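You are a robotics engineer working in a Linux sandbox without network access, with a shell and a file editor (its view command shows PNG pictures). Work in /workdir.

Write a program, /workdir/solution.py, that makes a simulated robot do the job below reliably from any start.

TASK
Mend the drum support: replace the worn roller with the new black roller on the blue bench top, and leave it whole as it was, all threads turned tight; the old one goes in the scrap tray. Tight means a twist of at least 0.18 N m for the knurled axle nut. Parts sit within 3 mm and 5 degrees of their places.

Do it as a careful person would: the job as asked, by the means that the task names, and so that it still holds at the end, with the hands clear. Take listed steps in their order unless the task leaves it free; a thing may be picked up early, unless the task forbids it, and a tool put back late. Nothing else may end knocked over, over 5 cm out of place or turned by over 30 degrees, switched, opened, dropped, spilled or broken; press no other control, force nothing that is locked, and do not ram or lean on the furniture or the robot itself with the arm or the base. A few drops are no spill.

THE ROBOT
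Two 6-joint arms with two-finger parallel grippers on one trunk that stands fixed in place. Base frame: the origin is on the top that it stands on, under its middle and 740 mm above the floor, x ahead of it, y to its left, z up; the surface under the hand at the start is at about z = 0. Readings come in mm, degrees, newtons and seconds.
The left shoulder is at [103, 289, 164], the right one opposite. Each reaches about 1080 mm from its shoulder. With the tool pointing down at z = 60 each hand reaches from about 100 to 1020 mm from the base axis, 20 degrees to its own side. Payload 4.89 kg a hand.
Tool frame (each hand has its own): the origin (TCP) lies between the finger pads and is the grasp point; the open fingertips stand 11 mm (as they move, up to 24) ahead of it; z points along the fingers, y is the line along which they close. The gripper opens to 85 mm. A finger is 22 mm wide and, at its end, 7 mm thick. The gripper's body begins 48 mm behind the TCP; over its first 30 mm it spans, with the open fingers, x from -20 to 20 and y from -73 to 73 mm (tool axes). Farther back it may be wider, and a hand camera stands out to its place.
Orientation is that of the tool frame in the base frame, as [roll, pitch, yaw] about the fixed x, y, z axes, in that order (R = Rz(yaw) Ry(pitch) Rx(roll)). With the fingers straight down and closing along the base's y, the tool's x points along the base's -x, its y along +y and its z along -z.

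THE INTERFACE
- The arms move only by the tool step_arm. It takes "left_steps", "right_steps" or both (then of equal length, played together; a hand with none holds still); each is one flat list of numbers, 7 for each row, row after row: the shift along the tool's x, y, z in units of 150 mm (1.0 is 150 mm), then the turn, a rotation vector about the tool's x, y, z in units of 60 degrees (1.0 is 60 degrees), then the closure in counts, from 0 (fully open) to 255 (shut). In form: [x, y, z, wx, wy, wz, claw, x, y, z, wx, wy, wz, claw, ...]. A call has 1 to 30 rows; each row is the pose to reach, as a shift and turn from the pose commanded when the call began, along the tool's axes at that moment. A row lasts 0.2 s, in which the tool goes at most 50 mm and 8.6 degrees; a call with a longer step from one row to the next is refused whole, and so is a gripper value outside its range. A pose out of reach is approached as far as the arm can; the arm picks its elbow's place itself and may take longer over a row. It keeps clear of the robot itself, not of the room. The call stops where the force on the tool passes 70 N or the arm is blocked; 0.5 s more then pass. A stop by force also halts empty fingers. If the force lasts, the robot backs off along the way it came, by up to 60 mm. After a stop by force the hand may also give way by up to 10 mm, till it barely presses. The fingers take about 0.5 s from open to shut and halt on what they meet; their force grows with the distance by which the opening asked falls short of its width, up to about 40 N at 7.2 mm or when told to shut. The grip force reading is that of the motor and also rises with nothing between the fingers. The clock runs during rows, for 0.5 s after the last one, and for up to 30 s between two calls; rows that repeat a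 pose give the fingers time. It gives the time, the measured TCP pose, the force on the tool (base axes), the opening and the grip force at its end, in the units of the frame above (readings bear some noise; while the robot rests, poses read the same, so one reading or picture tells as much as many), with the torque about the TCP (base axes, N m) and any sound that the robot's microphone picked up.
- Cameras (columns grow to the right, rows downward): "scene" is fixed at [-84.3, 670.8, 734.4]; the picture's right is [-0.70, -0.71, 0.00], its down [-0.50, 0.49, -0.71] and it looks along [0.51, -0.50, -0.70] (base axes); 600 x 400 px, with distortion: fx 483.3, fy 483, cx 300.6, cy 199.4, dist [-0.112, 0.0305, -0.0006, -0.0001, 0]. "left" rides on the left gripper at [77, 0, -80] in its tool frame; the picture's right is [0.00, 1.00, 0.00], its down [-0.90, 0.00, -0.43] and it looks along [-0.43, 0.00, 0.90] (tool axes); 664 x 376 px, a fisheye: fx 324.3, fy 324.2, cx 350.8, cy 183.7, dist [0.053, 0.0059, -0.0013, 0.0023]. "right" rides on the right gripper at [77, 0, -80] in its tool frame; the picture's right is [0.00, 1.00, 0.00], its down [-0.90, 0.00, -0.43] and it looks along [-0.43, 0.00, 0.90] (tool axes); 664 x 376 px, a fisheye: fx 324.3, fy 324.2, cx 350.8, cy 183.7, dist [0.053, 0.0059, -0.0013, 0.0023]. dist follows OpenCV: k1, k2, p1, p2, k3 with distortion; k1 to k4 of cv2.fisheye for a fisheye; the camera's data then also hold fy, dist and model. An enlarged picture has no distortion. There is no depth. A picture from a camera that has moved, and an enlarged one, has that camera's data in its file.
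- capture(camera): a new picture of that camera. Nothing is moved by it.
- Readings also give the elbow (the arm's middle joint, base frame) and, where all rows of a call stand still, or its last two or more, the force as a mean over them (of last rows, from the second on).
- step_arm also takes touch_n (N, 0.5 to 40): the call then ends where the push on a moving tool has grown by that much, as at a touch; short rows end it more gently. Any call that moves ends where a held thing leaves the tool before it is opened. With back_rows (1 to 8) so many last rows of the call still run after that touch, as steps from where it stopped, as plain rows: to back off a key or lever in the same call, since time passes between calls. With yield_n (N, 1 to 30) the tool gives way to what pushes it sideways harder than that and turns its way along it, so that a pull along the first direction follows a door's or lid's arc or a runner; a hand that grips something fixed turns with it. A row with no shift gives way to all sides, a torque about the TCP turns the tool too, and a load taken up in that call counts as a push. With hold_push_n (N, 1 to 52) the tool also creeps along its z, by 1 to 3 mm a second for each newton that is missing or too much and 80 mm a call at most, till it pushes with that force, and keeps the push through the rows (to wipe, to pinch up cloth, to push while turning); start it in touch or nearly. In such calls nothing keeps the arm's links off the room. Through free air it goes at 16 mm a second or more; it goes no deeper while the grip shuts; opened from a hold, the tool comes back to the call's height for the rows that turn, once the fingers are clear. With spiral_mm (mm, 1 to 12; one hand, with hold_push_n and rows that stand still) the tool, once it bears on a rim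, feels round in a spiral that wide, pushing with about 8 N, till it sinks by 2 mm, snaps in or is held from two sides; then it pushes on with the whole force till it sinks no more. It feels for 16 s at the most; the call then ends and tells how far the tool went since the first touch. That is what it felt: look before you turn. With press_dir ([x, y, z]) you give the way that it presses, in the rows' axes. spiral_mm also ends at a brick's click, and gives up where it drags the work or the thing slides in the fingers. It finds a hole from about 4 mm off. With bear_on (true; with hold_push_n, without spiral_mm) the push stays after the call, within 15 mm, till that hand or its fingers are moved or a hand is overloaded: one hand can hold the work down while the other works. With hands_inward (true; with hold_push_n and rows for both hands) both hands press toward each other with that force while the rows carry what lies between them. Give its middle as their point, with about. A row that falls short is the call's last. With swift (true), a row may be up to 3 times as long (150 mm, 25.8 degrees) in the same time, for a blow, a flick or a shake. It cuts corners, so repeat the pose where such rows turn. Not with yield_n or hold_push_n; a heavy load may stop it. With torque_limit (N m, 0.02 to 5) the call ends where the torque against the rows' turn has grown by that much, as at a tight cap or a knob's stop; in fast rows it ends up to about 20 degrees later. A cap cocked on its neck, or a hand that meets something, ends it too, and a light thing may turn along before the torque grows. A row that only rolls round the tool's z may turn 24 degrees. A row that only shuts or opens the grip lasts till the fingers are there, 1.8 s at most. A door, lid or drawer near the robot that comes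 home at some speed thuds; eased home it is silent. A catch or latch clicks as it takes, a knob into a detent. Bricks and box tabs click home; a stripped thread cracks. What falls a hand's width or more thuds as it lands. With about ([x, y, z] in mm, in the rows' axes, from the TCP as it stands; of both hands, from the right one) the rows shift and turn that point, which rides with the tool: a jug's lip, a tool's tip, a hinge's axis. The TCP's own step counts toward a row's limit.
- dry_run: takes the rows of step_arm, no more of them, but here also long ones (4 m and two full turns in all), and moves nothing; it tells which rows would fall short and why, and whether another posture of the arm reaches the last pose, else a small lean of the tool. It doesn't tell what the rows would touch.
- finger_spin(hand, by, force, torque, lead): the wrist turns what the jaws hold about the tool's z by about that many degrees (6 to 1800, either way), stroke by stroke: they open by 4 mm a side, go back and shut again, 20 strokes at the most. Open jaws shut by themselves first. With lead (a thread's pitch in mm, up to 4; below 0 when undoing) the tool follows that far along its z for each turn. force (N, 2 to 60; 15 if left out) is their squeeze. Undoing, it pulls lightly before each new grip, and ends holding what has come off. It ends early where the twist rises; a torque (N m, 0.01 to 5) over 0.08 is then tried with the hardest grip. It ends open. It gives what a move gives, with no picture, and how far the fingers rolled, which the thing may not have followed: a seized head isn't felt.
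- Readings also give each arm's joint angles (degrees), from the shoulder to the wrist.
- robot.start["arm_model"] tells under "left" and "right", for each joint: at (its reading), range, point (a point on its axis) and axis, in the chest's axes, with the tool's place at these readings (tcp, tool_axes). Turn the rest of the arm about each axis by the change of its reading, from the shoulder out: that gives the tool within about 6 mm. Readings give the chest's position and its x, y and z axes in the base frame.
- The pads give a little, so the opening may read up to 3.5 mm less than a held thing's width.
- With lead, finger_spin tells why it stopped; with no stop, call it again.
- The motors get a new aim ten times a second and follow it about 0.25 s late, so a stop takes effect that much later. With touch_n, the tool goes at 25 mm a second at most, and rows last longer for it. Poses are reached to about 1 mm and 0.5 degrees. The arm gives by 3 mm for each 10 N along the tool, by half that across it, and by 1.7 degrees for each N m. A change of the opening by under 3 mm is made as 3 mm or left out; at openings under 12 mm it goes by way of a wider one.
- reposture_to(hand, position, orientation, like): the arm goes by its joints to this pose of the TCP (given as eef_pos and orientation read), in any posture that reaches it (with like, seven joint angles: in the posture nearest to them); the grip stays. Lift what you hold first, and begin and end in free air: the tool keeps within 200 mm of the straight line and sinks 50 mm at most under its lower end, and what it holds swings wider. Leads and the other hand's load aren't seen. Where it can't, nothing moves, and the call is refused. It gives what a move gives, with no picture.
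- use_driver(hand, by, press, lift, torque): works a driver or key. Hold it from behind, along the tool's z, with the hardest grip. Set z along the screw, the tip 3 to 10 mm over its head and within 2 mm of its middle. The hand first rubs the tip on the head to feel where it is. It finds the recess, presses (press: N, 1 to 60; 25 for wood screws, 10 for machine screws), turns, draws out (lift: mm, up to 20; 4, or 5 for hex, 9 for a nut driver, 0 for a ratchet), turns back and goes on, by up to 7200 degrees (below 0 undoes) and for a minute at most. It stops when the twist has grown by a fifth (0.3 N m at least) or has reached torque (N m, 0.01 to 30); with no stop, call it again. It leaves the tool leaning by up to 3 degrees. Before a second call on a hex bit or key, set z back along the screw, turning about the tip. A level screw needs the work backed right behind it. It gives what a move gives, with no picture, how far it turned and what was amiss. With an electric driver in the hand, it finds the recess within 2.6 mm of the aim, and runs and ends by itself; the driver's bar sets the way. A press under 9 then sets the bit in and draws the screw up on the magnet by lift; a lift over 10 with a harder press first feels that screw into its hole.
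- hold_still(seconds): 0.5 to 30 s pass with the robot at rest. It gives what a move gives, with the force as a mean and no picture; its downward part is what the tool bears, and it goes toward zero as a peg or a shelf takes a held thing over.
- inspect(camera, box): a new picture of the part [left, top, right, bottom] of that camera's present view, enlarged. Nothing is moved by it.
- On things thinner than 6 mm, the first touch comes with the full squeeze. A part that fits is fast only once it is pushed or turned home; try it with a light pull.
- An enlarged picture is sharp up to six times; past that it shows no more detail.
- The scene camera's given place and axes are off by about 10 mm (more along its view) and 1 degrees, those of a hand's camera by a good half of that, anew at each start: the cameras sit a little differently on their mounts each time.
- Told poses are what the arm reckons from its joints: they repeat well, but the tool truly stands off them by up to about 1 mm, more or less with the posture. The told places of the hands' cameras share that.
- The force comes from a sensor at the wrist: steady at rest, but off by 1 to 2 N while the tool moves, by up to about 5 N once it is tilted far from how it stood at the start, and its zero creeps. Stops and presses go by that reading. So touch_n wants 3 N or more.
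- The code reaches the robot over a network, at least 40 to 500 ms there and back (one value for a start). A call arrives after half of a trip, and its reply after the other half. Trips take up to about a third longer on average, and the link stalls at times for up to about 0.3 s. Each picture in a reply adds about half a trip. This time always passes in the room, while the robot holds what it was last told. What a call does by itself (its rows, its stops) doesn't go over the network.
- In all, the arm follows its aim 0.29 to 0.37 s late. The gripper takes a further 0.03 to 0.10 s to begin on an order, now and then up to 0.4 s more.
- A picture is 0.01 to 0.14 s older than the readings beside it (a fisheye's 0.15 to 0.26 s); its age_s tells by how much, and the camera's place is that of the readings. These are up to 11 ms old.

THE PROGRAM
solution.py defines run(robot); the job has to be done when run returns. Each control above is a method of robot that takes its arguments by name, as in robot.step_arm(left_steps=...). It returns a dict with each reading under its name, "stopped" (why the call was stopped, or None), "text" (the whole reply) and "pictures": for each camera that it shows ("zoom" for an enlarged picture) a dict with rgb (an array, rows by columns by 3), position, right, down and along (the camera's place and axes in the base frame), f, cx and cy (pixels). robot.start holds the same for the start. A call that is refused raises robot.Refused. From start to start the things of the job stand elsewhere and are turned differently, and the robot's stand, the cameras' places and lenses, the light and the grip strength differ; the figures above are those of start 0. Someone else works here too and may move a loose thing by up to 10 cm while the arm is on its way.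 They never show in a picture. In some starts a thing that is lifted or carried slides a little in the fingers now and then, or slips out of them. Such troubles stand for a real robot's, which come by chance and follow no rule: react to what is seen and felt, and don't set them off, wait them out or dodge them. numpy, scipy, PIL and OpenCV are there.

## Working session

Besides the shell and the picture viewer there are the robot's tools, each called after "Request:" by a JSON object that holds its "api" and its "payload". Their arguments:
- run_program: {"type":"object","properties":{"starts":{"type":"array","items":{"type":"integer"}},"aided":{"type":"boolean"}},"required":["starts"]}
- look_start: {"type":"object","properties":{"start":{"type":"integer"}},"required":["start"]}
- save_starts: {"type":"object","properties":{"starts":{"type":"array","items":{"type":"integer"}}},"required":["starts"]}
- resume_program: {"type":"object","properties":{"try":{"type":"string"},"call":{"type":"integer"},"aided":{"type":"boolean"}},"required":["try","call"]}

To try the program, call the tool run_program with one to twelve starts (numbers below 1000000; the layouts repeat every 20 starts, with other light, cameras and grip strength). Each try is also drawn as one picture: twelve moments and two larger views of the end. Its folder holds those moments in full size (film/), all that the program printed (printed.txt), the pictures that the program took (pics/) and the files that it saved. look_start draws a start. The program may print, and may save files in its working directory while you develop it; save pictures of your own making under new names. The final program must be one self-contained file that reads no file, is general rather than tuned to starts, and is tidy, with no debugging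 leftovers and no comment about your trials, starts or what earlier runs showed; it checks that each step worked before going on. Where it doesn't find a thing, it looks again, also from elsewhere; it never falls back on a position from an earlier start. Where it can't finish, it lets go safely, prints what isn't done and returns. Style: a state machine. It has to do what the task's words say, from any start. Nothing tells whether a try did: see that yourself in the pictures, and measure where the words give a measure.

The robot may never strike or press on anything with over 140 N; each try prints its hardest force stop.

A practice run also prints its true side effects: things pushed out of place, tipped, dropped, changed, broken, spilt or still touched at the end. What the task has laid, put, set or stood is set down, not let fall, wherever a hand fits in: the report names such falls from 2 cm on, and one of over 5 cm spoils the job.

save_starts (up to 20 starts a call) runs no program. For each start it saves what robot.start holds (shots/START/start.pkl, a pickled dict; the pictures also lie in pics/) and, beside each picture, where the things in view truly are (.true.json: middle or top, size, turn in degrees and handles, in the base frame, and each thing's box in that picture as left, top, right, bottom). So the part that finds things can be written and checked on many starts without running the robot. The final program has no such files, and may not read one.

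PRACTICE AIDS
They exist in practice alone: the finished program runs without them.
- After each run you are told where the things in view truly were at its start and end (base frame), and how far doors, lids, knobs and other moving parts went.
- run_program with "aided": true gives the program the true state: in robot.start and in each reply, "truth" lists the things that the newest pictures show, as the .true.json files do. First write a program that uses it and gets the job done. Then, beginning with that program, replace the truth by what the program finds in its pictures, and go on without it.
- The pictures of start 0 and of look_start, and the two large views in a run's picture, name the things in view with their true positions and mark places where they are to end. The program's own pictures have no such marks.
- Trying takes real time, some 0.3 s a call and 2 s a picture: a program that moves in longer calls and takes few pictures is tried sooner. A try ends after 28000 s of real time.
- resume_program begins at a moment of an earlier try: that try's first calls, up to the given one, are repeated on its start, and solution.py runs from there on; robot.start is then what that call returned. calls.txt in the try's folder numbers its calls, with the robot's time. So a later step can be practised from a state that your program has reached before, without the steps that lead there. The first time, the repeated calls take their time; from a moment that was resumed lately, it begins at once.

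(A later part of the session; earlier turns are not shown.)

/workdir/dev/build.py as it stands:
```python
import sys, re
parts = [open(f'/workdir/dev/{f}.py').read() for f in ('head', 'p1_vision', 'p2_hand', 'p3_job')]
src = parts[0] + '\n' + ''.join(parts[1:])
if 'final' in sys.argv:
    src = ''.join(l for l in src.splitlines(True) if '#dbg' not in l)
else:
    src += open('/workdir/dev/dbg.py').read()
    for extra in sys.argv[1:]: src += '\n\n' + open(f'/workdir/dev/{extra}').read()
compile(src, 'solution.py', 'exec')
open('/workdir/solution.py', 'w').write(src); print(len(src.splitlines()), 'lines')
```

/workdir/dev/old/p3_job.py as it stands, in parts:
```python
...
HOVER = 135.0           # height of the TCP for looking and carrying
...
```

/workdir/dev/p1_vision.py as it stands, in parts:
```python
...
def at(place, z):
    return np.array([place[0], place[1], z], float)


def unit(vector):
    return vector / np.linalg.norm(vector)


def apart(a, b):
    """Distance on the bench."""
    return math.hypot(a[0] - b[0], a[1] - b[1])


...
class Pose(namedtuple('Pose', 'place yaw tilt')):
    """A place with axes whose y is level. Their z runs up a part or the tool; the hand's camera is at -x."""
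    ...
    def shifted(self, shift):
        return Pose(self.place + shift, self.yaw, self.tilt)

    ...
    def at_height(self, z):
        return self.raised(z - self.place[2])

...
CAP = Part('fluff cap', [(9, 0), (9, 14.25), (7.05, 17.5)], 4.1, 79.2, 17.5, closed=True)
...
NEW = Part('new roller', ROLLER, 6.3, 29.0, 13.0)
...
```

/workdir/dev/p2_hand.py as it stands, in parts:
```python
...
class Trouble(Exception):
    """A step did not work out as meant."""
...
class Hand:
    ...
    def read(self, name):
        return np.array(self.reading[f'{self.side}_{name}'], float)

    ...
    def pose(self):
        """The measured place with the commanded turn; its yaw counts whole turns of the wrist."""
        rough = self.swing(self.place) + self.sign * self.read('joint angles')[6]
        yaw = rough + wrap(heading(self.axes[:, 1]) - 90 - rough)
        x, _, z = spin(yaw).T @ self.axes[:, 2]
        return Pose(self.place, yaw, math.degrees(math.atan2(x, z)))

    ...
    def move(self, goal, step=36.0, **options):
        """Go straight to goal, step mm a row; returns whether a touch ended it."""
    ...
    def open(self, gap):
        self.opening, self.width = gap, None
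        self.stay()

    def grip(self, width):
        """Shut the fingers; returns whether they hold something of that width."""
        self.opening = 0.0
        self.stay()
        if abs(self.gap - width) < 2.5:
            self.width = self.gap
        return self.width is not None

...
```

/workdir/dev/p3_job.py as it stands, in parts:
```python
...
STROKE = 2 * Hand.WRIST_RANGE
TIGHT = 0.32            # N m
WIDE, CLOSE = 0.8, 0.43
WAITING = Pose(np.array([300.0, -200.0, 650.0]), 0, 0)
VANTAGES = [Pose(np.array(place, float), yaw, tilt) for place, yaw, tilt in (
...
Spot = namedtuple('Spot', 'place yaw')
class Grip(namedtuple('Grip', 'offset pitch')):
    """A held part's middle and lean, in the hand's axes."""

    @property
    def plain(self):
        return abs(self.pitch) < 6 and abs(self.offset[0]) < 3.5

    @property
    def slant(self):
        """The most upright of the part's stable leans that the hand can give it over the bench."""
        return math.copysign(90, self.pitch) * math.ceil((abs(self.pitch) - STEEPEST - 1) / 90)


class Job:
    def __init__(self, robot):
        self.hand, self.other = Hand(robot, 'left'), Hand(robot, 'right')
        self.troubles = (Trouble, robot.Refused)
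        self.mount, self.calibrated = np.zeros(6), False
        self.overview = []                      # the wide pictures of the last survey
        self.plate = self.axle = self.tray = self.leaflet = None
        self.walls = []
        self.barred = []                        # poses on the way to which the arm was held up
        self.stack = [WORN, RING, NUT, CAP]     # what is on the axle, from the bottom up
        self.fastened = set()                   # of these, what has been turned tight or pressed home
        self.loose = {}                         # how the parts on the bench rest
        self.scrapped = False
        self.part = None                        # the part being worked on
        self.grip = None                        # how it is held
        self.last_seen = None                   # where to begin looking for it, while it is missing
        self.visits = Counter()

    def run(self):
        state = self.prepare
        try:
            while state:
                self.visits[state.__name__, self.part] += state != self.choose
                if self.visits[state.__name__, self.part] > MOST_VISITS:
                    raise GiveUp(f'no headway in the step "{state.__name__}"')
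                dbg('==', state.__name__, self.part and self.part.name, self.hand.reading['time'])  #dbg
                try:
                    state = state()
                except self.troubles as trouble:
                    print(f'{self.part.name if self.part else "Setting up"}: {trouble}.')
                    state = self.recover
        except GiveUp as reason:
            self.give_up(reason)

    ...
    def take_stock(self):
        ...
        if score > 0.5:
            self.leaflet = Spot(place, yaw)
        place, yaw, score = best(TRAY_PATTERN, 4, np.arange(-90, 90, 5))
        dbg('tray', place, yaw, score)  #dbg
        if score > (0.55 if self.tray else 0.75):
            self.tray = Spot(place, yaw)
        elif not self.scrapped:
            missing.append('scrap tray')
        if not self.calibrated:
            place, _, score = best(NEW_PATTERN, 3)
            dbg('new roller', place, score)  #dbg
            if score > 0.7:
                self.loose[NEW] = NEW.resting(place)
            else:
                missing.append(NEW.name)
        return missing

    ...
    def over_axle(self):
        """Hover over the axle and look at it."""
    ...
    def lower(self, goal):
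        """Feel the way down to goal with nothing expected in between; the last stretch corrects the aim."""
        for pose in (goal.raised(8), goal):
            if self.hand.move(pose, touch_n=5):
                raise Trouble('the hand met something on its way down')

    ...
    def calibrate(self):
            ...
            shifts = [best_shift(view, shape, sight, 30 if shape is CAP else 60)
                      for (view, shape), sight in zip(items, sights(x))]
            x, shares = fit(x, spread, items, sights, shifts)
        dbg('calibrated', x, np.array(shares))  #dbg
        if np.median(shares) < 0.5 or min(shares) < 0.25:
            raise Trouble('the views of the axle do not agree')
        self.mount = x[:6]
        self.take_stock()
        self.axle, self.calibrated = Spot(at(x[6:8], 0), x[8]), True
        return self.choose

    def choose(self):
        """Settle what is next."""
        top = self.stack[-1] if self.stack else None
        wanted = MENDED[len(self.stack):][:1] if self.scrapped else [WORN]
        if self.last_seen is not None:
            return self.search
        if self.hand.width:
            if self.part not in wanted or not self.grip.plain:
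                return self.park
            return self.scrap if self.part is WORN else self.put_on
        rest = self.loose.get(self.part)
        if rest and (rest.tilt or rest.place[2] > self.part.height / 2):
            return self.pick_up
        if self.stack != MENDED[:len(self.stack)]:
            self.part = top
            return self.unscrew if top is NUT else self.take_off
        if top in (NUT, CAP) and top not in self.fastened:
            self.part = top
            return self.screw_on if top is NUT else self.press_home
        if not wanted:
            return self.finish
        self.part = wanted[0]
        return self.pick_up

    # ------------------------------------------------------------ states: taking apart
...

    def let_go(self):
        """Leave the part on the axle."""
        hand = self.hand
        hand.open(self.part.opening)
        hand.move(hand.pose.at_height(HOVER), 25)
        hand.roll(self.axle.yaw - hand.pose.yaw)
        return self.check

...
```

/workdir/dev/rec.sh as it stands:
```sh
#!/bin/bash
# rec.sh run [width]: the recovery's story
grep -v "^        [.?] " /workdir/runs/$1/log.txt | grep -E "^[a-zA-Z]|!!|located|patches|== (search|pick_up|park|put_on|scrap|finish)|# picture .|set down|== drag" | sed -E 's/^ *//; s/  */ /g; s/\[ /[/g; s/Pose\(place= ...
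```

```bash
cd /workdir/dev; python - <<'E'
def edit(f, pairs):
    s = open(f).read()
    for a, b in pairs:
        assert s.count(a) == 1, (a, s.count(a))
        s = s.replace(a, b)
    open(f, 'w').write(s)
edit('p3_job.py', [
("""        self.walls = []
        self.barred""", """        self.home = None                        # where the axle stood at first
        self.walls = []
        self.barred"""),
("""        self.mount, self.calibrated = np.zeros(6), False
""", """        self.mount = np.zeros(6)
"""),
("""        if not self.calibrated:
            place, _, score""", """        if not self.calibrated:
            place, _, score"""),
("""        self.axle, self.calibrated = Spot(at(x[6:8], 0), x[8]), True
        return self.choose
""", """        self.home = at(x[6:8], 0)
        self.axle = Spot(self.home, x[8])
        return self.choose
"""),
("""    def run(self):
        state = self.prepare
""", """    @property
    def calibrated(self):
        return self.home is not None

    def run(self):
        state = self.prepare
"""),
("""        if not wanted:
            return self.finish
        self.part = wanted[0]
        return self.pick_up
""", """        if wanted:
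            self.part = wanted[0]
            return self.pick_up
        if 1.3 < apart(self.axle.place, self.home) < 15 and self.visits['slide_back', NEW] < 3:
            self.part = NEW
            return self.slide_back
        return self.finish
"""),
("""    def let_go(self):
""", """    def slide_back(self):
        \"\"\"The work shifts the loose bracket a little: slide it back by the roller, which puts no twist on the nut.\"\"\"
        hand = self.hand
        hand.opening = NEW.opening
        self.over_axle()
        self.lower(Pose(at(self.axle.place, NEW.seat + NEW.depth + 9), hand.pose.yaw, 0))
        if not hand.grip(2 * NEW.radius):
            raise Trouble('the fingers did not find it')
        shift = self.home - self.axle.place
        hand.move(hand.pose.shifted(shift + 0.5 * unit(shift)), 1, touch_n=15)
        hand.open(NEW.opening)
        hand.move(hand.pose.at_height(HOVER), 25)
        self.part = CAP
        return self.check

    def let_go(self):
"""),
])
E
python build.py
```

```text
1434 lines
```

Request:
{"api": "run_program", "payload": {"starts": [104,108,102,109], "aided": true}}

```text
start 104: the program ran to its end; ended at 532 s after 317 calls; force stops 0; side effects: none; picture: runs/024_start104/film.png
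truly, at the start (base frame, mm): black roller middle [208.0, 282.0, 13.0], turned 150.0 degrees; keeper ring middle [252.0, 150.0, 48.0], turned -90.0 degrees; black roller middle [252.0, -10.0, 29.0], turned -90.0 degrees; keeper ring middle [252.0, -10.0, 48.0], turned -90.0 degrees; knurled axle nut middle [252.0, 150.0, 60.0], turned -90.0 degrees; fluff cap middle [252.0, 150.0, 79.0], turned -90.0 degrees; knurled axle nut middle [252.0, -10.0, 60.0], turned -90.0 degrees; fluff cap middle [252.0, -10.0, 79.0], turned -90.0 degrees; worn roller middle [252.0, 150.0, 29.0], turned -90.0 degrees; drum scrap top [343.0, -217.0, 4.0], turned -51.0 degrees; leaflet middle [459.0, 121.0, 133.0], turned -89.0 degrees; scrap tray middle [343.0, -217.0, 14.0], turned -51.0 degrees
truly, at the end (base frame, mm): black roller middle [251.0, 151.0, 29.0], turned 147.0 degrees; keeper ring middle [250.0, 151.0, 48.0], turned -90.0 degrees; black roller middle [252.0, -9.0, 29.0], turned -90.0 degrees; keeper ring middle [252.0, -9.0, 48.0], turned -90.0 degrees; knurled axle nut middle [251.0, 151.0, 60.0], turned -95.0 degrees; fluff cap middle [251.0, 151.0, 79.0], turned -89.0 degrees; knurled axle nut middle [252.0, -9.0, 60.0], turned -89.0 degrees; fluff cap middle [252.0, -9.0, 79.0], turned -90.0 degrees; worn roller middle [340.0, -216.0, 17.0], turned -74.0 degrees; drum scrap top [343.0, -217.0, 4.0], turned -51.0 degrees; drum support bracket middle [253.0, 71.0, 40.0], turned -90.0 degrees; leaflet middle [459.0, 121.0, 133.0], turned -89.0 degrees
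knurled nut: it slipped out of the fingers.
The drum support is mended.

start 108: the program ran to its end; ended at 467 s after 260 calls; force stops 0; side effects: none; picture: runs/024_start108/film.png
truly, at the start (base frame, mm): black roller middle [363.0, 242.0, 13.0], turned -100.0 degrees; keeper ring middle [352.0, 50.0, 48.0], turned -90.0 degrees; black roller middle [352.0, -110.0, 29.0], turned -90.0 degrees; keeper ring middle [352.0, -110.0, 48.0], turned -90.0 degrees; knurled axle nut middle [352.0, 50.0, 60.0], turned -90.0 degrees; fluff cap middle [352.0, 50.0, 79.0], turned -90.0 degrees; knurled axle nut middle [352.0, -110.0, 60.0], turned -90.0 degrees; fluff cap middle [352.0, -110.0, 79.0], turned -90.0 degrees; worn roller middle [352.0, 50.0, 29.0], turned -90.0 degrees; drum scrap top [316.0, -273.0, 4.0], turned -78.0 degrees; leaflet middle [615.0, -6.0, 133.0], turned -90.0 degrees; drum support bracket middle [354.0, -30.0, 40.0], turned -90.0 degrees
truly, at the end (base frame, mm): black roller middle [351.0, 51.0, 29.0], turned -101.0 degrees; keeper ring middle [351.0, 50.0, 48.0], turned -82.0 degrees; black roller middle [352.0, -109.0, 29.0], turned -90.0 degrees; keeper ring middle [352.0, -109.0, 48.0], turned -90.0 degrees; knurled axle nut middle [351.0, 51.0, 60.0], turned -94.0 degrees; fluff cap middle [351.0, 51.0, 79.0], turned -90.0 degrees; knurled axle nut middle [352.0, -109.0, 60.0], turned -90.0 degrees; fluff cap middle [352.0, -109.0, 79.0], turned -90.0 degrees; worn roller middle [316.0, -269.0, 17.0], turned -90.0 degrees; drum scrap top [316.0, -273.0, 4.0], turned -78.0 degrees; drum support bracket middle [353.0, -29.0, 40.0], turned -90.0 degrees; leaflet middle [615.0, -6.0, 133.0], turned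 -90.0 degrees; scrap tray middle [316.0, -273.0, 14.0], turned -78.0 degrees
The drum support is mended.

start 102: the program ran to its end; ended at 460 s after 269 calls; force stops 0; side effects: none; picture: runs/024_start102/film.png
truly, at the start (base frame, mm): black roller middle [370.0, 249.0, 13.0], turned 89.0 degrees; keeper ring middle [352.0, 50.0, 48.0], turned -90.0 degrees; black roller middle [352.0, -110.0, 29.0], turned -90.0 degrees; keeper ring middle [352.0, -110.0, 48.0], turned -90.0 degrees; knurled axle nut middle [352.0, 50.0, 60.0], turned -90.0 degrees; fluff cap middle [352.0, 50.0, 79.0], turned -90.0 degrees; knurled axle nut middle [352.0, -110.0, 60.0], turned -90.0 degrees; fluff cap middle [352.0, -110.0, 79.0], turned -90.0 degrees; worn roller middle [352.0, 50.0, 29.0], turned -90.0 degrees; drum scrap top [226.0, -297.0, 4.0], turned -94.0 degrees; leaflet middle [596.0, -108.0, 133.0], turned -89.0 degrees; drum support bracket middle [354.0, -30.0, 40.0], turned -90.0 degrees; scrap tray middle [226.0, -297.0, 14.0], turned -94.0 degrees
truly, at the end (base frame, mm): black roller middle [351.0, 50.0, 29.0], turned 90.0 degrees; keeper ring middle [350.0, 50.0, 48.0], turned -90.0 degrees; black roller middle [352.0, -110.0, 29.0], turned -90.0 degrees; keeper ring middle [352.0, -110.0, 48.0], turned -90.0 degrees; knurled axle nut middle [350.0, 50.0, 60.0], turned -93.0 degrees; fluff cap middle [350.0, 50.0, 79.0], turned -89.0 degrees; knurled axle nut middle [352.0, -110.0, 60.0], turned -90.0 degrees; fluff cap middle [352.0, -110.0, 79.0], turned -90.0 degrees; worn roller middle [228.0, -294.0, 17.0], turned -90.0 degrees; drum scrap top [226.0, -297.0, 4.0], turned -94.0 degrees; drum support bracket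 middle [353.0, -30.0, 40.0], turned -90.0 degrees; leaflet middle [596.0, -108.0, 133.0], turned -89.0 degrees; scrap tray middle [226.0, -297.0, 14.0], turned -94.0 degrees
The drum support is mended.

start 109: the program ran to its end; ended at 448 s after 270 calls; force stops 0; side effects: none; picture: runs/024_start109/film.png
truly, at the start (base frame, mm): black roller middle [260.0, 253.0, 13.0], turned 59.0 degrees; keeper ring middle [252.0, 100.0, 48.0], turned -90.0 degrees; black roller middle [252.0, -60.0, 29.0], turned -90.0 degrees; keeper ring middle [252.0, -60.0, 48.0], turned -90.0 degrees; knurled axle nut middle [252.0, 100.0, 60.0], turned -90.0 degrees; fluff cap middle [252.0, 100.0, 79.0], turned -90.0 degrees; knurled axle nut middle [252.0, -60.0, 60.0], turned -90.0 degrees; fluff cap middle [252.0, -60.0, 79.0], turned -90.0 degrees; worn roller middle [252.0, 100.0, 29.0], turned -90.0 degrees; drum scrap top [321.0, -290.0, 4.0], turned -125.0 degrees; leaflet middle [439.0, 89.0, 133.0], turned -92.0 degrees; scrap tray middle [321.0, -290.0, 14.0], turned -125.0 degrees; drum support bracket middle [254.0, 20.0, 40.0], turned -90.0 degrees
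truly, at the end (base frame, mm): black roller middle [251.0, 101.0, 29.0], turned 59.0 degrees; keeper ring middle [251.0, 101.0, 48.0], turned -74.0 degrees; black roller middle [252.0, -59.0, 29.0], turned -90.0 degrees; keeper ring middle [252.0, -59.0, 48.0], turned -90.0 degrees; knurled axle nut middle [251.0, 101.0, 60.0], turned -125.0 degrees; fluff cap middle [251.0, 101.0, 79.0], turned -90.0 degrees; knurled axle nut middle [252.0, -59.0, 60.0], turned -90.0 degrees; fluff cap middle [252.0, -59.0, 79.0], turned -90.0 degrees; worn roller middle [319.0, -288.0, 17.0], turned -104.0 degrees; drum scrap top [321.0, -290.0, 4.0], turned -125.0 degrees; leaflet middle [439.0, 89.0, 133.0], turned -92.0 degrees; drum support bracket middle [254.0, 21.0, 40.0], turned -90.0 degrees
knurled nut: it slipped out of the fingers.
The drum support is mended.
```

```bash
cd /workdir; for r in runs/024_start*; do echo $r; grep -m1 calibrated $r/log.txt | cut -c1-150; sed -n '/== screw_on/,$p' $r/log.txt | sed -n '/T\[.* 0\.[123][0-9]*\] g/p;/== press_home/,$p' | grep -v "picture $" | sed 's/^ *//; s/  */ /g; s/\[ /[/g' | cut -c1-170 | tail -42; done
```

```text
runs/024_start102
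    calibrated [  0.53   5.12   5.13   0.05  -0.02   0.04 351.77  49.84   0.18] [0.79 0.74 0.72 0.72 1.   1.   0.75 1.  ]
. t419.9 n2 {'touch_n': 5} p[349.8 51. 51.4] o[179.8 -0.1 -179.3] F[0.2 -0.4 0.4] T[0.07 0.01 0.01] g70.0 j36 
. t421.7 n1 p[349.8 50.7 51.7] o[179.9 -0.1 -179.3] F[0.4 -0.4 0.9] T[0.05 0.03 0. ] g56.0 j36 
. t423.2 n4 {'touch_n': 15} p[350.4 50.5 51.7] o[179.9 -0.3 -179.3] F[-4.3 1.4 1.6] T[0.05 0.08 0. ] g56.0 j36 
. t424.8 n1 p[350.4 50.5 51.7] o[179.9 -0.3 -179.3] F[0.3 -0.3 0.4] T[0.05 0.04 0.01] g70.0 j36 
. t426.6 n5 p[352. 49.8 139.8] o[179.9 -0.3 -179.3] F[0.7 -0.1 -0.9] T[0.03 0.1 -0.02] g70.0 j36 
== check fluff cap 426.6
. t427.9 n2 p[350.4 50.5 139.6] o[179.9 -0.3 -179.3] F[0.5 -0.4 -0.6] T[0.08 0.06 -0.02] g70.0 j36 
plate [349.97 50.6 0.6 ] 1.0
on axle fluff cap [-0.03 0.03 0.2 ] 0.71
== choose fluff cap 427.9
== slide_back new roller 427.9
. t429.4 n2 p[350.4 50.5 139.6] o[179.9 -0.3 -179.3] F[0.5 -0.5 -0.6] T[0.08 0.07 -0.01] g70.0 j36 
plate [349.96 50.59 0.6 ] 1.0
. t433.9 n4 {'touch_n': 5} p[349.4 51.3 59.6] o[179.9 -0.3 -179.3] F[0.3 0.2 0.5] T[-0.01 0.03 0. ] g70.0 j36 
. t435.2 n2 {'touch_n': 5} p[350.1 50.2 51.1] o[179.9 -0.3 -179.3] F[0.4 0. 0.3] T[0.02 0.05 0.01] g70.0 j36 
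. t436.9 n1 p[350.1 50.3 51.4] o[179.8 0. -179.3] F[0.4 -0.6 0. ] T[0.06 -0.02 0. ] g56.0 j36 
. t438.4 n4 {'touch_n': 15} p[350.3 50.1 51.4] o[179.5 -0.2 -179.3] F[-6.1 4.4 1.8] T[0.11 0.02 0. ] g56.0 j36 
. t440.0 n1 p[350.3 50.1 51.3] o[179.5 -0.2 -179.2] F[-0.2 -0.1 0.1] T[0.02 -0.04 -0.01] g70.0 j36 
. t441.7 n5 p[352.5 48.7 139.9] o[-180. 0. -179.2] F[0.5 0.5 -0.4] T[-0.06 0.07 -0.01] g70.0 j36 
== check fluff cap 441.7
. t443.0 n2 p[349.8 51.3 139.8] o[-180. 0. -179.2] F[0.6 -0.4 -0.5] T[0.08 0.08 -0.01] g70.0 j36 
# picture black roller [351.0, 50.0, 29.0] y90 t0
plate [350.07 50.43 0.6 ] 1.0
on axle fluff cap [-0.08 0. 0.37] 0.71
== choose fluff cap 443.0
== slide_back new roller 443.0
. t444.6 n2 p[350.3 50.1 139.6] o[-180. 0. -179.2] F[0.4 0.1 -0.5] T[0. 0.06 0. ] g70.0 j36 
plate [350.13 50.08 0.64] 1.0
. t449.0 n4 {'touch_n': 5} p[349.7 49.9 59.4] o[-180. -0.1 -179.2] F[-0.1 0.4 -0.2] T[-0.05 -0.01 0.01] g70.0 j36 
. t450.3 n2 {'touch_n': 5} p[350. 49.9 51. ] o[-180. -0.1 -179.2] F[0.4 -0.2 0.6] T[0.06 0.04 0.01] g70.0 j36 
. t452.0 n1 p[350.2 50.3 51.2] o[179.9 -0.1 -179.2] F[0. -0.3 0.4] T[0.06 0.05 -0.01] g56.0 j36 
. t453.5 n4 {'touch_n': 15} p[350.5 50.3 51.2] o[179.9 -0.3 -179.3] F[-6.5 0. 1.8] T[0.06 0.09 0. ] g56.0 j36 
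. t455.1 n1 p[350.4 50.3 51.2] o[179.9 -0.3 -179.3] F[0. -0.3 0.2] T[0.06 0. 0. ] g70.0 j36 
. t456.8 n5 p[352.1 50. 140. ] o[179.9 -0.2 -179.3] F[0.5 -0.1 -0.7] T[0.03 0.06 -0.01] g70.0 j36 
== check fluff cap 456.8
. t458.1 n2 p[350.1 50. 139.9] o[179.9 -0.3 -179.3] F[0.5 0. -0.2] T[0.02 0.05 -0.01] g70.0 j36 
plate [350.4 50.32 0.58] 1.0
on axle fluff cap [-0.08 0.04 0.19] 0.71
== choose fluff cap 458.1
== finish fluff cap 458.1
. t460.1 n5 p[350. 49.5 249.4] o[179.9 -0.3 -179.3] F[-0.1 -0.4 -0.2] T[0.06 -0.03 -0.01] g70.0 j36 
The drum support is mended.
runs/024_start104
    calibrated [  6.98   1.63   5.71   0.53  -0.7    0.22 252.11 149.89  -0.46] [0.78 0.77 0.73 0.69 1.   0.95 0.76 1.  ]
. t491.5 n2 {'touch_n': 5} p[249.8 151.3 50.9] o[179.7 -0.2 -179.8] F[0.6 0.1 -0.2] T[-0.02 0.1 0.01] g69.9 j31 
. t493.2 n1 p[249.7 151.3 51. ] o[179.7 -0.3 -179.8] F[0.2 0.5 -0.4] T[-0.07 0.04 0.02] g54.8 j31 
. t495.0 n5 {'touch_n': 15} p[250.6 150.6 51. ] o[179.6 -0.5 -179.9] F[-6.8 6.9 2.4] T[-0.04 0.02 0. ] g54.8 j31 
. t496.5 n1 p[250.5 150.6 51. ] o[179.6 -0.5 -179.8] F[0. 0.1 -0.3] T[-0.01 0.03 0. ] g70.5 j31 
. t498.3 n5 p[253. 149.3 140.1] o[179.7 -0.3 -179.8] F[0.7 0.6 -1.1] T[-0.08 0.14 0. ] g70.5 j31 
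== check fluff cap 498.3
. t499.5 n2 p[249.7 150.9 139.9] o[179.7 -0.3 -179.8] F[0.6 0.1 -0.4] T[0. 0.11 0.01] g70.5 j31 
plate [249.69 151.14 0.2 ] 1.0
on axle fluff cap [-0.02 0.15 0.04] 0.72
== choose fluff cap 499.5
== slide_back new roller 499.5
. t501.0 n2 p[249.8 150.9 139.9] o[179.7 -0.3 -179.8] F[0.7 0.3 -0.3] T[-0.03 0.11 0.01] g70.5 j31 
plate [249.77 151.15 0.2 ] 1.0
. t505.4 n4 {'touch_n': 5} p[249.3 151.7 58.8] o[179.7 -0.3 -179.8] F[0.4 0.1 0. ] T[-0.01 0.07 0.02] g70.5 j31 
. t506.7 n2 {'touch_n': 5} p[249.3 151.8 51.6] o[179.7 -0.3 -179.8] F[0.2 0.3 -0.2] T[-0.03 0.05 0.02] g70.5 j31 
. t508.4 n1 p[249.4 151.6 51.9] o[179.8 -0.5 -179.9] F[-3. -0.7 1.2] T[-0.03 0.03 0.01] g54.8 j31 
. t510.2 n5 {'touch_n': 15} p[250.5 150.8 52. ] o[179.5 -0.7 -179.9] F[-7.5 4.7 3. ] T[0.05 0.11 0.01] g54.8 j31 
. t511.7 n1 p[250.4 150.9 52. ] o[179.6 -0.6 -179.9] F[0. -0.1 0. ] T[0.02 0.01 0.01] g70.5 j31 
. t513.5 n5 p[253. 149.7 139.7] o[180. -0.1 -179.9] F[-0.2 0.2 -0.7] T[-0.03 -0.01 0. ] g70.5 j31 
== check fluff cap 513.5
. t514.7 n2 p[249.8 151.4 139.6] o[180. -0.1 -179.9] F[0.1 0.3 -0.2] T[-0.03 0.02 0. ] g70.5 j31 
# picture black roller [251.0, 151.0, 29.0] y147 t0; knurled axle nut [251.0, 151.0, 60.0] y-95 t0; fluff cap [251.0, 151.0, 79.0] y-89 t0
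plate [250.66 151.38 -0.1 ] 1.0
on axle fluff cap [-0.05 0.07 0.24] 0.72
== choose fluff cap 514.7
== slide_back new roller 514.7
. t516.2 n2 p[250.8 151.2 140.4] o[180. -0.1 -179.9] F[0.3 0.4 -0.7] T[-0.05 0.05 0. ] g70.5 j31 
plate [250.59 151.06 -0.06] 1.0
. t520.6 n4 {'touch_n': 5} p[250.3 151.3 58.7] o[179.9 -0.2 179.6] F[0.1 0.3 0.2] T[-0.05 0.03 0.03] g70.5 j30 
. t521.9 n2 {'touch_n': 5} p[250.5 151. 51.5] o[179.9 -0.2 179.6] F[-0.1 0.4 0.1] T[-0.06 0.01 0.03] g70.5 j30 
. t523.7 n1 p[250.3 151.1 51.7] o[-180. -0.2 179.6] F[-0.7 0.6 2.9] T[0. 0.05 0.01] g54.8 j30 
. t525.3 n4 {'touch_n': 15} p[250.7 150.7 51.7] o[179.8 -0.4 179.6] F[-7.3 6.5 5.7] T[0.07 0.06 0.02] g54.8 j30 
. t526.8 n1 p[250.6 150.8 51.7] o[179.8 -0.4 179.6] F[0.2 -0.4 -0.3] T[0.07 0.05 0.01] g70.5 j30 
. t528.6 n5 p[253. 149.6 139.4] o[179.8 -0.4 179.6] F[-0.2 0. -0.5] T[-0.01 -0.02 0. ] g70.5 j30 
== check fluff cap 528.6
. t529.8 n2 p[251. 150.3 140.4] o[179.8 -0.4 179.6] F[0.1 0.3 -0.3] T[-0.05 0.03 0.01] g70.5 j30 
plate [250.63 151.2 -0.09] 1.0
on axle fluff cap [-0.08 0.06 0.32] 0.72
== choose fluff cap 529.8
== finish fluff cap 529.8
. t531.8 n5 p[251.1 150.8 249.3] o[179.8 -0.4 179.6] F[-0.2 0.2 -0.5] T[-0.04 -0.02 0.01] g70.5 j30 
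The drum support is mended.
runs/024_start108
    calibrated [  0.09   6.76   3.44   0.28  -0.61   0.48 352.63  49.77  -0.37] [0.84 0.73 0.71 0.73 1.   1.   0.82 1.  ]
. t430.1 n1 p[350.5 50.2 97.4] o[180. -0.2 -180. ] F[-0.3 -0.3 -0.2] T[0.04 -0.04 -0.01] g32.1 j35 
. t431.5 n3 p[350.4 50.4 139.5] o[180. -0.2 -180. ] F[-0.4 0.2 -0.2] T[-0.01 -0.06 -0.02] g32.1 j35 
. t432.5 n1 p[350.3 50.4 139.5] o[180. -0.2 -180. ] F[-0.6 0.2 -0.2] T[-0.01 -0.09 -0.03] g32.1 j35 
== check fluff cap 432.5
. t433.8 n2 p[351.7 50.2 139.6] o[180. -0.2 -180. ] F[-0.1 -0.1 -0.8] T[0.01 -0.02 -0.01] g32.1 j35 
# picture fluff cap [350.0, 50.0, 79.0] y-90 t0
plate [351.05 50.1 0.16] 1.0
on axle fluff cap [-0.17 -0.09 0.62] 0.71
== choose fluff cap 433.8
== slide_back new roller 433.8
. t435.6 n2 p[351.4 50.2 140.5] o[180. -0.2 -180. ] F[-0.4 -0.1 -1.1] T[0.02 -0.05 -0.03] g69.9 j35 
plate [350.77 50.13 0.14] 1.0
. t440.1 n4 {'touch_n': 5} p[349.8 50.2 59.1] o[180. -0.2 -180. ] F[-0.4 0.3 -0.2] T[-0.03 -0.05 0. ] g69.9 j35 
. t441.4 n2 {'touch_n': 5} p[350.9 50.2 50.9] o[180. -0.2 -180. ] F[0.6 -0.1 0.3] T[0.01 0.1 0. ] g69.9 j35 
. t443.3 n1 p[350.8 50.3 50.7] o[179.9 -0.2 -180. ] F[0.5 -0.4 0.6] T[0.09 0.05 -0.01] g54.8 j35 
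. t444.9 n4 {'touch_n': 15} p[352. 50. 50.5] o[179.9 -0.2 -180. ] F[-6. 0.1 2. ] T[0.15 0.15 0. ] g54.8 j35 
. t446.5 n1 p[351.9 50.1 50.4] o[179.9 -0.2 -180. ] F[0.2 -0.6 0.5] T[0.1 0.04 -0.01] g70.5 j35 
. t448.3 n5 p[353.6 49.8 140.7] o[180. -0.1 -180. ] F[0.1 0.2 0. ] T[-0.01 0.04 -0.01] g70.5 j35 
== check fluff cap 448.3
. t449.6 n2 p[350.6 50.1 139.5] o[180. -0.1 -180. ] F[-0.4 0.5 0.1] T[-0.05 -0.05 -0.02] g70.5 j35 
# picture black roller [351.0, 50.0, 29.0] y-101 t0
plate [350.7 50.15 0.16] 1.0
on axle fluff cap [-0.15 -0.07 0.44] 0.71
== choose fluff cap 449.6
== slide_back new roller 449.6
. t451.2 n2 p[350.6 50.1 139.6] o[180. -0.1 -180. ] F[-0.5 0.4 0.1] T[-0.04 -0.06 -0.01] g70.5 j35 
plate [350.65 50.16 0.15] 1.0
. t455.7 n4 {'touch_n': 5} p[351.1 49.9 59.6] o[179.9 -0.1 -180. ] F[0.3 -0.2 -0.4] T[0.04 0.06 0.01] g70.5 j35 
. t457.0 n2 {'touch_n': 5} p[350.3 50.2 50.9] o[180. -0.1 -180. ] F[-0.1 -0.1 -0.4] T[0.04 0. 0.01] g70.5 j35 
. t458.9 n1 p[350.2 50.3 51. ] o[180. -0.1 -180. ] F[0.3 -0.8 -0.1] T[0.1 0.04 0. ] g54.8 j35 
. t460.5 n4 {'touch_n': 15} p[351.3 50.1 51.2] o[179.9 -0.4 180. ] F[-7.4 1.7 1.1] T[0.02 0.05 0. ] g54.8 j35 
. t462.1 n1 p[351.2 50.1 51.1] o[179.9 -0.3 -180. ] F[-0.1 0.1 -0.7] T[-0.01 0.01 -0.01] g70.5 j35 
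. t463.9 n5 p[353. 50.1 140.1] o[180. 0.2 -180. ] F[0.1 -0.1 -0.8] T[0.03 0.02 -0.01] g70.5 j35 
== check fluff cap 463.9
. t465.2 n2 p[350.9 50.2 140.1] o[179.9 0.2 -180. ] F[-0.1 -0.3 -0.9] T[0.04 -0.01 -0.01] g70.5 j35 
# picture black roller [351.0, 51.0, 29.0] y-101 t0; black roller [352.0, -109.0, 29.0] y-90 t0; keeper ring [352.0, -109.0, 48.0] y-90 t0; knurled axle nut [351.0, 51.0,
plate [351.57 50.32 -0.09] 1.0
on axle fluff cap [-0.17 -0.09 0.61] 0.72
== choose fluff cap 465.2
== finish fluff cap 465.2
. t467.3 n5 p[350.6 49.7 249.8] o[180. 0.2 -180. ] F[0.1 1. -0.5] T[-0.14 0.02 -0.01] g70.5 j35 
The drum support is mended.
runs/024_start109
    calibrated [  1.1    5.84  16.18  -0.09   0.13   0.33 252.32  99.76  -0.25] [0.81 0.75 0.69 0.73 1.   0.92 0.74 1.  ]
. t413.4 n1 p[251.5 101.3 78.9] o[-179.7 -0.1 111.7] F[-0.5 0.8 1.1] T[-0.13 -0.03 0.16] g28.8 j-31 
. t414.3 n1 p[251.5 101.3 78.9] o[-179.8 -0.1 107.7] F[-0.4 0.4 0.5] T[-0.1 -0.04 0.22] g28.8 j-34 
. t415.2 n1 p[251.6 101.3 78.9] o[-179.8 -0.1 103.9] F[1.4 -0.4 -0.2] T[0.06 -0.01 0.23] g28.8 j-38 
. t416.1 n1 p[251.6 101.3 78.9] o[-179.8 -0.1 100.1] F[-0.5 -0.4 0.5] T[-0.06 0.07 0.35] g28.8 j-42 
== press_home fluff cap 439.7
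. t441.5 n13 {'touch_n': 10} p[250.7 100.7 96.6] o[179.8 -0.1 -179.7] F[-0.8 0. 0.8] T[0.06 -0.08 0.01] g18.0 j38 stopped in row 6 (left hand): TOUCH heard: snap
press 10 0.25
== let_go fluff cap 441.5
. t442.5 n1 p[250.7 100.7 96.6] o[179.8 -0.1 -179.7] F[-0.7 -0.5 0.4] T[0.08 -0.1 0. ] g32.0 j38 
. t443.8 n3 p[250.8 100.2 139.8] o[179.8 -0.1 -179.7] F[-0.2 0.4 -0.1] T[-0.06 -0.04 -0.02] g32.0 j38 
. t444.7 n1 p[250.8 100.2 139.7] o[179.8 -0.1 -179.7] F[-0.5 0.6 0.2] T[-0.09 -0.08 -0.02] g32.0 j38 
== check fluff cap 444.7
. t445.8 n2 p[251.6 100.7 140.8] o[179.8 -0.1 -179.7] F[-0.7 0.4 -0.8] T[-0.05 -0.1 -0.01] g32.0 j38 
# picture fluff cap [251.0, 101.0, 79.0] y-90 t0
plate [251.64 100.75 -0.12] 1.0
on axle fluff cap [-0.19 0.01 0.56] 0.71
== choose fluff cap 445.8
== finish fluff cap 445.8
. t447.6 n5 p[251.7 101.1 250. ] o[179.9 -0.1 -179.7] F[0.1 0.2 -0.7] T[-0.02 0. -0.02] g32.0 j38 
The drum support is mended.
```

```bash
cd /workdir/dev; python - <<'E'
def edit(f, pairs):
    s = open(f).read()
    for a, b in pairs:
        assert s.count(a) == 1, (a, s.count(a))
        s = s.replace(a, b)
    open(f, 'w').write(s)
edit('p3_job.py', [
("shift + 0.5 * unit(shift)", "shift + GIVE * unit(shift)"),
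("""TIGHT = 0.32            # N m
""", """TIGHT = 0.32            # N m
GIVE = 2.2              # of the arm and the pads, before the bracket slides
"""),
])
E
python build.py; cd ..; for r in 024_start104 024_start109; do bash dev/rec.sh $r 130 | head -30; done
```

```text
1435 lines
# black roller [208, 282, 13] y150 t0; worn roller [252, 150, 29] y-90 t0; 
== park fluff cap 39.9
set down [-0. 0.1 0.1]
# fluff cap [152, 152, 9] y-89 t0
== park knurled nut 134.3
set down [0.2 -0 -0.6 ]
# knurled axle nut [154, 71, 8] y-74 t0; worn roller [251, 151, 29] y-90 t0; 
== park keeper ring 164.9
set down [0.4 0.1 0.2 ]
# keeper ring [91, 132, 5] y-89 t0
== scrap worn roller 195.6
# worn roller [340, -216, 126] y-74 t1
set down [0 -0.2 0.4 ]
# worn roller [340, -216, 17] y-74 t0
== pick_up new roller 211.4
== park new roller 226.7
set down [0 -0.5 0.1 ]
== pick_up new roller 242.2
# black roller [152, -89, 13] y147 t0
== put_on new roller 255.2
# black roller [250, 151, 128] y146 t0
# black roller [251, 151, 29] y146 t0
== pick_up keeper ring 275.2
== put_on keeper ring 288.6
# keeper ring [252, 151, 119] y-90 t0
== pick_up knurled nut 305.1
knurled nut: it slipped out of the fingers.
# knurled axle nut [148, 70, 8] y-75 t0
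== search knurled nut 325.1
patches 148,69 354,184 345,-233 345,-233 345,-233 345,-233 345,-233 345,-233
# black roller [260, 253, 13] y59 t0; worn roller [252, 100, 29] y-90 t0; 
== park fluff cap 36.4
set down [0.3 -0 0]
# fluff cap [152, 100, 9] y-90 t0
== park knurled nut 138.2
set down [0.6 -0.3 0. ]
# knurled axle nut [94, 140, 8] y-101 t0; worn roller [251, 100, 29] y-90 t0; 
== park keeper ring 167.6
set down [-0 -0.1 0. ]
# keeper ring [150, -59, 5] y-90 t0
== scrap worn roller 198
# worn roller [319, -288, 127] y-104 t1; 
set down [0.3 -0.4 0.2 ]
# worn roller [319, -288, 17] y-104 t0
== pick_up new roller 213.2
== put_on new roller 228.2
# black roller [251, 100, 126] y59 t0
# black roller [251, 100, 29] y59 t0
== pick_up keeper ring 247
== put_on keeper ring 260.1
# keeper ring [250, 100, 119] y-74 t0
# keeper ring [251, 100, 48] y-74 t0
== pick_up knurled nut 276
knurled nut: it slipped out of the fingers.
# knurled axle nut [89, 139, 8] y-104 t0
== search knurled nut 296.3
patches 89,139 89,139 328,-314 328,-314 328,-314 328,-314 328,-314 328,-314
located [89.6, 138.5, 7]), yaw=-0.3, tilt=0.3) 0.9
== pick_up knurled nut 310
== put_on knurled nut 325.9
```

Request:
{"api": "run_program", "payload": {"starts": [104,108,102,97,107,101], "aided": true}}

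```text
start 104: the program ran to its end; ended at 498 s after 282 calls; force stops 0; side effects: none; picture: runs/025_start104/film.png
truly, at the start (base frame, mm): black roller middle [208.0, 282.0, 13.0], turned 150.0 degrees; keeper ring middle [252.0, 150.0, 48.0], turned -90.0 degrees; black roller middle [252.0, -10.0, 29.0], turned -90.0 degrees; keeper ring middle [252.0, -10.0, 48.0], turned -90.0 degrees; knurled axle nut middle [252.0, 150.0, 60.0], turned -90.0 degrees; fluff cap middle [252.0, 150.0, 79.0], turned -90.0 degrees; knurled axle nut middle [252.0, -10.0, 60.0], turned -90.0 degrees; fluff cap middle [252.0, -10.0, 79.0], turned -90.0 degrees; worn roller middle [252.0, 150.0, 29.0], turned -90.0 degrees; drum scrap top [343.0, -217.0, 4.0], turned -51.0 degrees; leaflet middle [459.0, 121.0, 133.0], turned -89.0 degrees; scrap tray middle [343.0, -217.0, 14.0], turned -51.0 degrees
truly, at the end (base frame, mm): black roller middle [251.0, 151.0, 29.0], turned -150.0 degrees; keeper ring middle [251.0, 151.0, 48.0], turned -91.0 degrees; black roller middle [252.0, -9.0, 29.0], turned -90.0 degrees; keeper ring middle [252.0, -9.0, 48.0], turned -90.0 degrees; knurled axle nut middle [251.0, 151.0, 60.0], turned -122.0 degrees; fluff cap middle [251.0, 151.0, 79.0], turned -71.0 degrees; knurled axle nut middle [252.0, -9.0, 60.0], turned -90.0 degrees; fluff cap middle [252.0, -9.0, 79.0], turned -90.0 degrees; worn roller middle [340.0, -216.0, 17.0], turned -75.0 degrees; drum scrap top [343.0, -217.0, 4.0], turned -51.0 degrees; drum support bracket middle [254.0, 71.0, 40.0], turned -90.0 degrees; leaflet middle [459.0, 121.0, 133.0], turned -89.0 degrees; scrap tray middle [343.0, -217.0, 14.0], turned -51.0 degrees
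The drum support is mended.

start 108: the program ran to its end; ended at 443 s after 247 calls; force stops 0; side effects: none; picture: runs/025_start108/film.png
truly, at the start (base frame, mm): black roller middle [363.0, 242.0, 13.0], turned -100.0 degrees; keeper ring middle [352.0, 50.0, 48.0], turned -90.0 degrees; black roller middle [352.0, -110.0, 29.0], turned -90.0 degrees; keeper ring middle [352.0, -110.0, 48.0], turned -90.0 degrees; knurled axle nut middle [352.0, 50.0, 60.0], turned -90.0 degrees; fluff cap middle [352.0, 50.0, 79.0], turned -90.0 degrees; knurled axle nut middle [352.0, -110.0, 60.0], turned -90.0 degrees; fluff cap middle [352.0, -110.0, 79.0], turned -90.0 degrees; worn roller middle [352.0, 50.0, 29.0], turned -90.0 degrees; drum scrap top [316.0, -273.0, 4.0], turned -78.0 degrees; leaflet middle [615.0, -6.0, 133.0], turned -90.0 degrees; drum support bracket middle [354.0, -30.0, 40.0], turned -90.0 degrees
truly, at the end (base frame, mm): black roller middle [351.0, 50.0, 29.0], turned -100.0 degrees; keeper ring middle [351.0, 51.0, 48.0], turned -90.0 degrees; black roller middle [352.0, -109.0, 29.0], turned -90.0 degrees; keeper ring middle [352.0, -109.0, 48.0], turned -90.0 degrees; knurled axle nut middle [351.0, 51.0, 60.0], turned -98.0 degrees; fluff cap middle [351.0, 51.0, 79.0], turned -90.0 degrees; knurled axle nut middle [352.0, -109.0, 60.0], turned -90.0 degrees; fluff cap middle [352.0, -109.0, 79.0], turned -90.0 degrees; worn roller middle [315.0, -269.0, 17.0], turned -85.0 degrees; drum scrap top [316.0, -273.0, 4.0], turned -78.0 degrees; drum support bracket middle [354.0, -29.0, 40.0], turned -90.0 degrees; leaflet middle [615.0, -6.0, 133.0], turned -90.0 degrees; scrap tray middle [316.0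, -273.0, 14.0], turned -78.0 degrees
The drum support is mended.

start 102: the program ran to its end; ended at 453 s after 260 calls; force stops 0; side effects: none; picture: runs/025_start102/film.png
truly, at the start (base frame, mm): black roller middle [370.0, 249.0, 13.0], turned 89.0 degrees; keeper ring middle [352.0, 50.0, 48.0], turned -90.0 degrees; black roller middle [352.0, -110.0, 29.0], turned -90.0 degrees; keeper ring middle [352.0, -110.0, 48.0], turned -90.0 degrees; knurled axle nut middle [352.0, 50.0, 60.0], turned -90.0 degrees; fluff cap middle [352.0, 50.0, 79.0], turned -90.0 degrees; knurled axle nut middle [352.0, -110.0, 60.0], turned -90.0 degrees; fluff cap middle [352.0, -110.0, 79.0], turned -90.0 degrees; worn roller middle [352.0, 50.0, 29.0], turned -90.0 degrees; drum scrap top [226.0, -297.0, 4.0], turned -94.0 degrees; leaflet middle [596.0, -108.0, 133.0], turned -89.0 degrees; drum support bracket middle [354.0, -30.0, 40.0], turned -90.0 degrees; scrap tray middle [226.0, -297.0, 14.0], turned -94.0 degrees
truly, at the end (base frame, mm): black roller middle [353.0, 50.0, 29.0], turned 89.0 degrees; keeper ring middle [352.0, 50.0, 48.0], turned -90.0 degrees; black roller middle [352.0, -109.0, 29.0], turned -90.0 degrees; keeper ring middle [352.0, -109.0, 48.0], turned -90.0 degrees; knurled axle nut middle [352.0, 51.0, 60.0], turned -94.0 degrees; fluff cap middle [352.0, 51.0, 79.0], turned -90.0 degrees; knurled axle nut middle [352.0, -109.0, 60.0], turned -90.0 degrees; fluff cap middle [352.0, -109.0, 79.0], turned -90.0 degrees; worn roller middle [224.0, -292.0, 17.0], turned -89.0 degrees; drum scrap top [226.0, -297.0, 4.0], turned -94.0 degrees; drum support bracket middle [354.0, -29.0, 40.0], turned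 -90.0 degrees; leaflet middle [596.0, -108.0, 133.0], turned -89.0 degrees; scrap tray middle [226.0, -297.0, 14.0], turned -94.0 degrees
The drum support is mended.

start 97: the program ran to its end; ended at 504 s after 258 calls; force stops 0; side effects: none; picture: runs/025_start97/film.png
truly, at the start (base frame, mm): black roller middle [208.0, 195.0, 13.0], turned 101.0 degrees; keeper ring middle [352.0, 50.0, 48.0], turned -90.0 degrees; black roller middle [352.0, -110.0, 29.0], turned -90.0 degrees; keeper ring middle [352.0, -110.0, 48.0], turned -90.0 degrees; knurled axle nut middle [352.0, 50.0, 60.0], turned -90.0 degrees; fluff cap middle [352.0, 50.0, 79.0], turned -90.0 degrees; knurled axle nut middle [352.0, -110.0, 60.0], turned -90.0 degrees; fluff cap middle [352.0, -110.0, 79.0], turned -90.0 degrees; worn roller middle [352.0, 50.0, 29.0], turned -90.0 degrees; drum scrap top [262.0, -327.0, 4.0], turned -90.0 degrees; leaflet middle [570.0, -51.0, 133.0], turned -83.0 degrees; scrap tray middle [262.0, -327.0, 14.0], turned -90.0 degrees; drum support bracket middle [354.0, -30.0, 40.0], turned -90.0 degrees
truly, at the end (base frame, mm): black roller middle [353.0, 50.0, 29.0], turned 101.0 degrees; keeper ring middle [352.0, 50.0, 48.0], turned -90.0 degrees; black roller middle [352.0, -109.0, 29.0], turned -90.0 degrees; keeper ring middle [352.0, -109.0, 48.0], turned -90.0 degrees; knurled axle nut middle [352.0, 51.0, 60.0], turned -97.0 degrees; fluff cap middle [352.0, 51.0, 79.0], turned -90.0 degrees; knurled axle nut middle [352.0, -109.0, 60.0], turned -90.0 degrees; fluff cap middle [352.0, -109.0, 79.0], turned -90.0 degrees; worn roller middle [261.0, -322.0, 17.0], turned -90.0 degrees; drum scrap top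 [262.0, -327.0, 4.0], turned -90.0 degrees; drum support bracket middle [354.0, -29.0, 40.0], turned -90.0 degrees; leaflet middle [570.0, -51.0, 133.0], turned -83.0 degrees
The drum support is mended.

start 107: the program ran to its end; ended at 553 s after 289 calls; force stops 0; side effects: none; picture: runs/025_start107/film.png
truly, at the start (base frame, mm): black roller middle [283.0, 141.0, 13.0], turned 24.0 degrees; keeper ring middle [252.0, 0.0, 48.0], turned -90.0 degrees; black roller middle [252.0, -160.0, 29.0], turned -90.0 degrees; keeper ring middle [252.0, -160.0, 48.0], turned -90.0 degrees; knurled axle nut middle [252.0, 0.0, 60.0], turned -90.0 degrees; fluff cap middle [252.0, 0.0, 79.0], turned -90.0 degrees; knurled axle nut middle [252.0, -160.0, 60.0], turned -90.0 degrees; fluff cap middle [252.0, -160.0, 79.0], turned -90.0 degrees; worn roller middle [252.0, 0.0, 29.0], turned -90.0 degrees; drum scrap top [235.0, -360.0, 4.0], turned -78.0 degrees; leaflet middle [498.0, 16.0, 133.0], turned -78.0 degrees; drum support bracket middle [254.0, -80.0, 40.0], turned -90.0 degrees; scrap tray middle [235.0, -360.0, 14.0], turned -78.0 degrees
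truly, at the end (base frame, mm): black roller middle [253.0, 0.0, 29.0], turned 24.0 degrees; keeper ring middle [253.0, 1.0, 48.0], turned -90.0 degrees; black roller middle [252.0, -159.0, 29.0], turned -90.0 degrees; keeper ring middle [252.0, -159.0, 48.0], turned -90.0 degrees; knurled axle nut middle [252.0, 1.0, 60.0], turned -75.0 degrees; fluff cap middle [252.0, 1.0, 79.0], turned -90.0 degrees; knurled axle nut middle [252.0, -159.0, 60.0], turned -90.0 degrees; fluff cap middle [252.0, -159.0, 79.0], turned -90.0 degrees; worn roller middle [233.0, -356.0, 17.0], turned -90.0 degrees; drum scrap top [235.0, -360.0, 4.0], turned -78.0 degrees; drum support bracket middle [254.0, -79.0, 40.0], turned -90.0 degrees; leaflet middle [498.0, 16.0, 133.0], turned -78.0 degrees; scrap tray middle [235.0, -360.0, 14.0], turned -78.0 degrees
keeper ring: the fingers did not find it.
The drum support is mended.

start 101: the program ran to its end; ended at 471 s after 266 calls; force stops 0; side effects: none; picture: runs/025_start101/film.png
truly, at the start (base frame, mm): black roller middle [228.0, 384.0, 13.0], turned -165.0 degrees; keeper ring middle [252.0, 150.0, 48.0], turned -90.0 degrees; black roller middle [252.0, -10.0, 29.0], turned -90.0 degrees; keeper ring middle [252.0, -10.0, 48.0], turned -90.0 degrees; knurled axle nut middle [252.0, 150.0, 60.0], turned -90.0 degrees; fluff cap middle [252.0, 150.0, 79.0], turned -90.0 degrees; knurled axle nut middle [252.0, -10.0, 60.0], turned -90.0 degrees; fluff cap middle [252.0, -10.0, 79.0], turned -90.0 degrees; worn roller middle [252.0, 150.0, 29.0], turned -90.0 degrees; drum scrap top [349.0, -211.0, 4.0], turned -62.0 degrees; leaflet middle [456.0, 131.0, 133.0], turned -75.0 degrees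; scrap tray middle [349.0, -211.0, 14.0], turned -62.0 degrees; drum support bracket middle [254.0, 70.0, 40.0], turned -90.0 degrees
truly, at the end (base frame, mm): black roller middle [251.0, 150.0, 29.0], turned -149.0 degrees; keeper ring middle [251.0, 150.0, 48.0], turned -89.0 degrees; black roller middle [252.0, -10.0, 29.0], turned -90.0 degrees; keeper ring middle [252.0, -10.0, 48.0], turned -90.0 degrees; knurled axle nut middle [251.0, 150.0, 60.0], turned -96.0 degrees; fluff cap middle [251.0, 150.0, 79.0], turned -90.0 degrees; knurled axle nut middle [252.0, -10.0, 60.0], turned -90.0 degrees; fluff cap middle [252.0, -10.0, 79.0], turned -90.0 degrees; worn roller middle [348.0, -212.0, 17.0], turned -90.0 degrees; drum scrap top [349.0, -211.0, 4.0], turned -62.0 degrees; drum support bracket middle [253.0, 70.0, 40.0], turned -90.0 degrees; leaflet middle [456.0, 131.0, 133.0], turned -75.0 degrees; scrap tray middle [349.0, -211.0, 14.0], turned -62.0 degrees
The drum support is mended.
```

```bash
cd /workdir; grep -oh "heard: [a-z ,]*" runs/02[0245]_start*/log.txt | sort | uniq -c; for r in runs/02[045]_start*; do sed -n '/== screw_on/,/== let_go/p' $r/log.txt | grep "^        \. " | tail -4 | sed -E 's/.*T\[([^]]*)\].*/\1/' | awk '{printf "%s ", $3} END{print ""}'; done | paste - - - -; cd dev; python build.py final; awk 'length>120{print FILENAME": "FNR": "length}' /workdir/solution.py; cp /workdir/solution.py old/final_b.py
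```

```text
     28 heard: pop
     26 heard: snap
     18 heard: thud
0.12 0.26 0.31 0.4 	0.17 0.22 0.29 0.35 	0.15 0.24 0.32 0.36 	0.21 0.2 0.3 0.34 
0.15 0.21 0.29 0.37 	0.23 0.3 0.32 0.41 	0.13 0.25 0.31 0.37 	0.19 0.21 0.27 0.41 
0.18 0.25 0.31 0.39 	-0.12 0.19 0.21 0.34 	0.19 0.24 0.3 0.34 	0.06 -0.17 0.3 0.35 
0.12 0.16 0.23 0.33 	0.17 0.26 0.31 0.38 	0.15 0.22 0.23 0.35 	0.16 0.22 0.23 0.35 
0.16 0.24 0.29 0.36 	0.12 0.2 0.22 0.33 	0.15 0.2 0.2 0.35 	0.18 0.23 0.26 0.34 
0.2 0.28 0.32 0.41 	0.25 0.29 0.28 0.43 		
1364 lines
```

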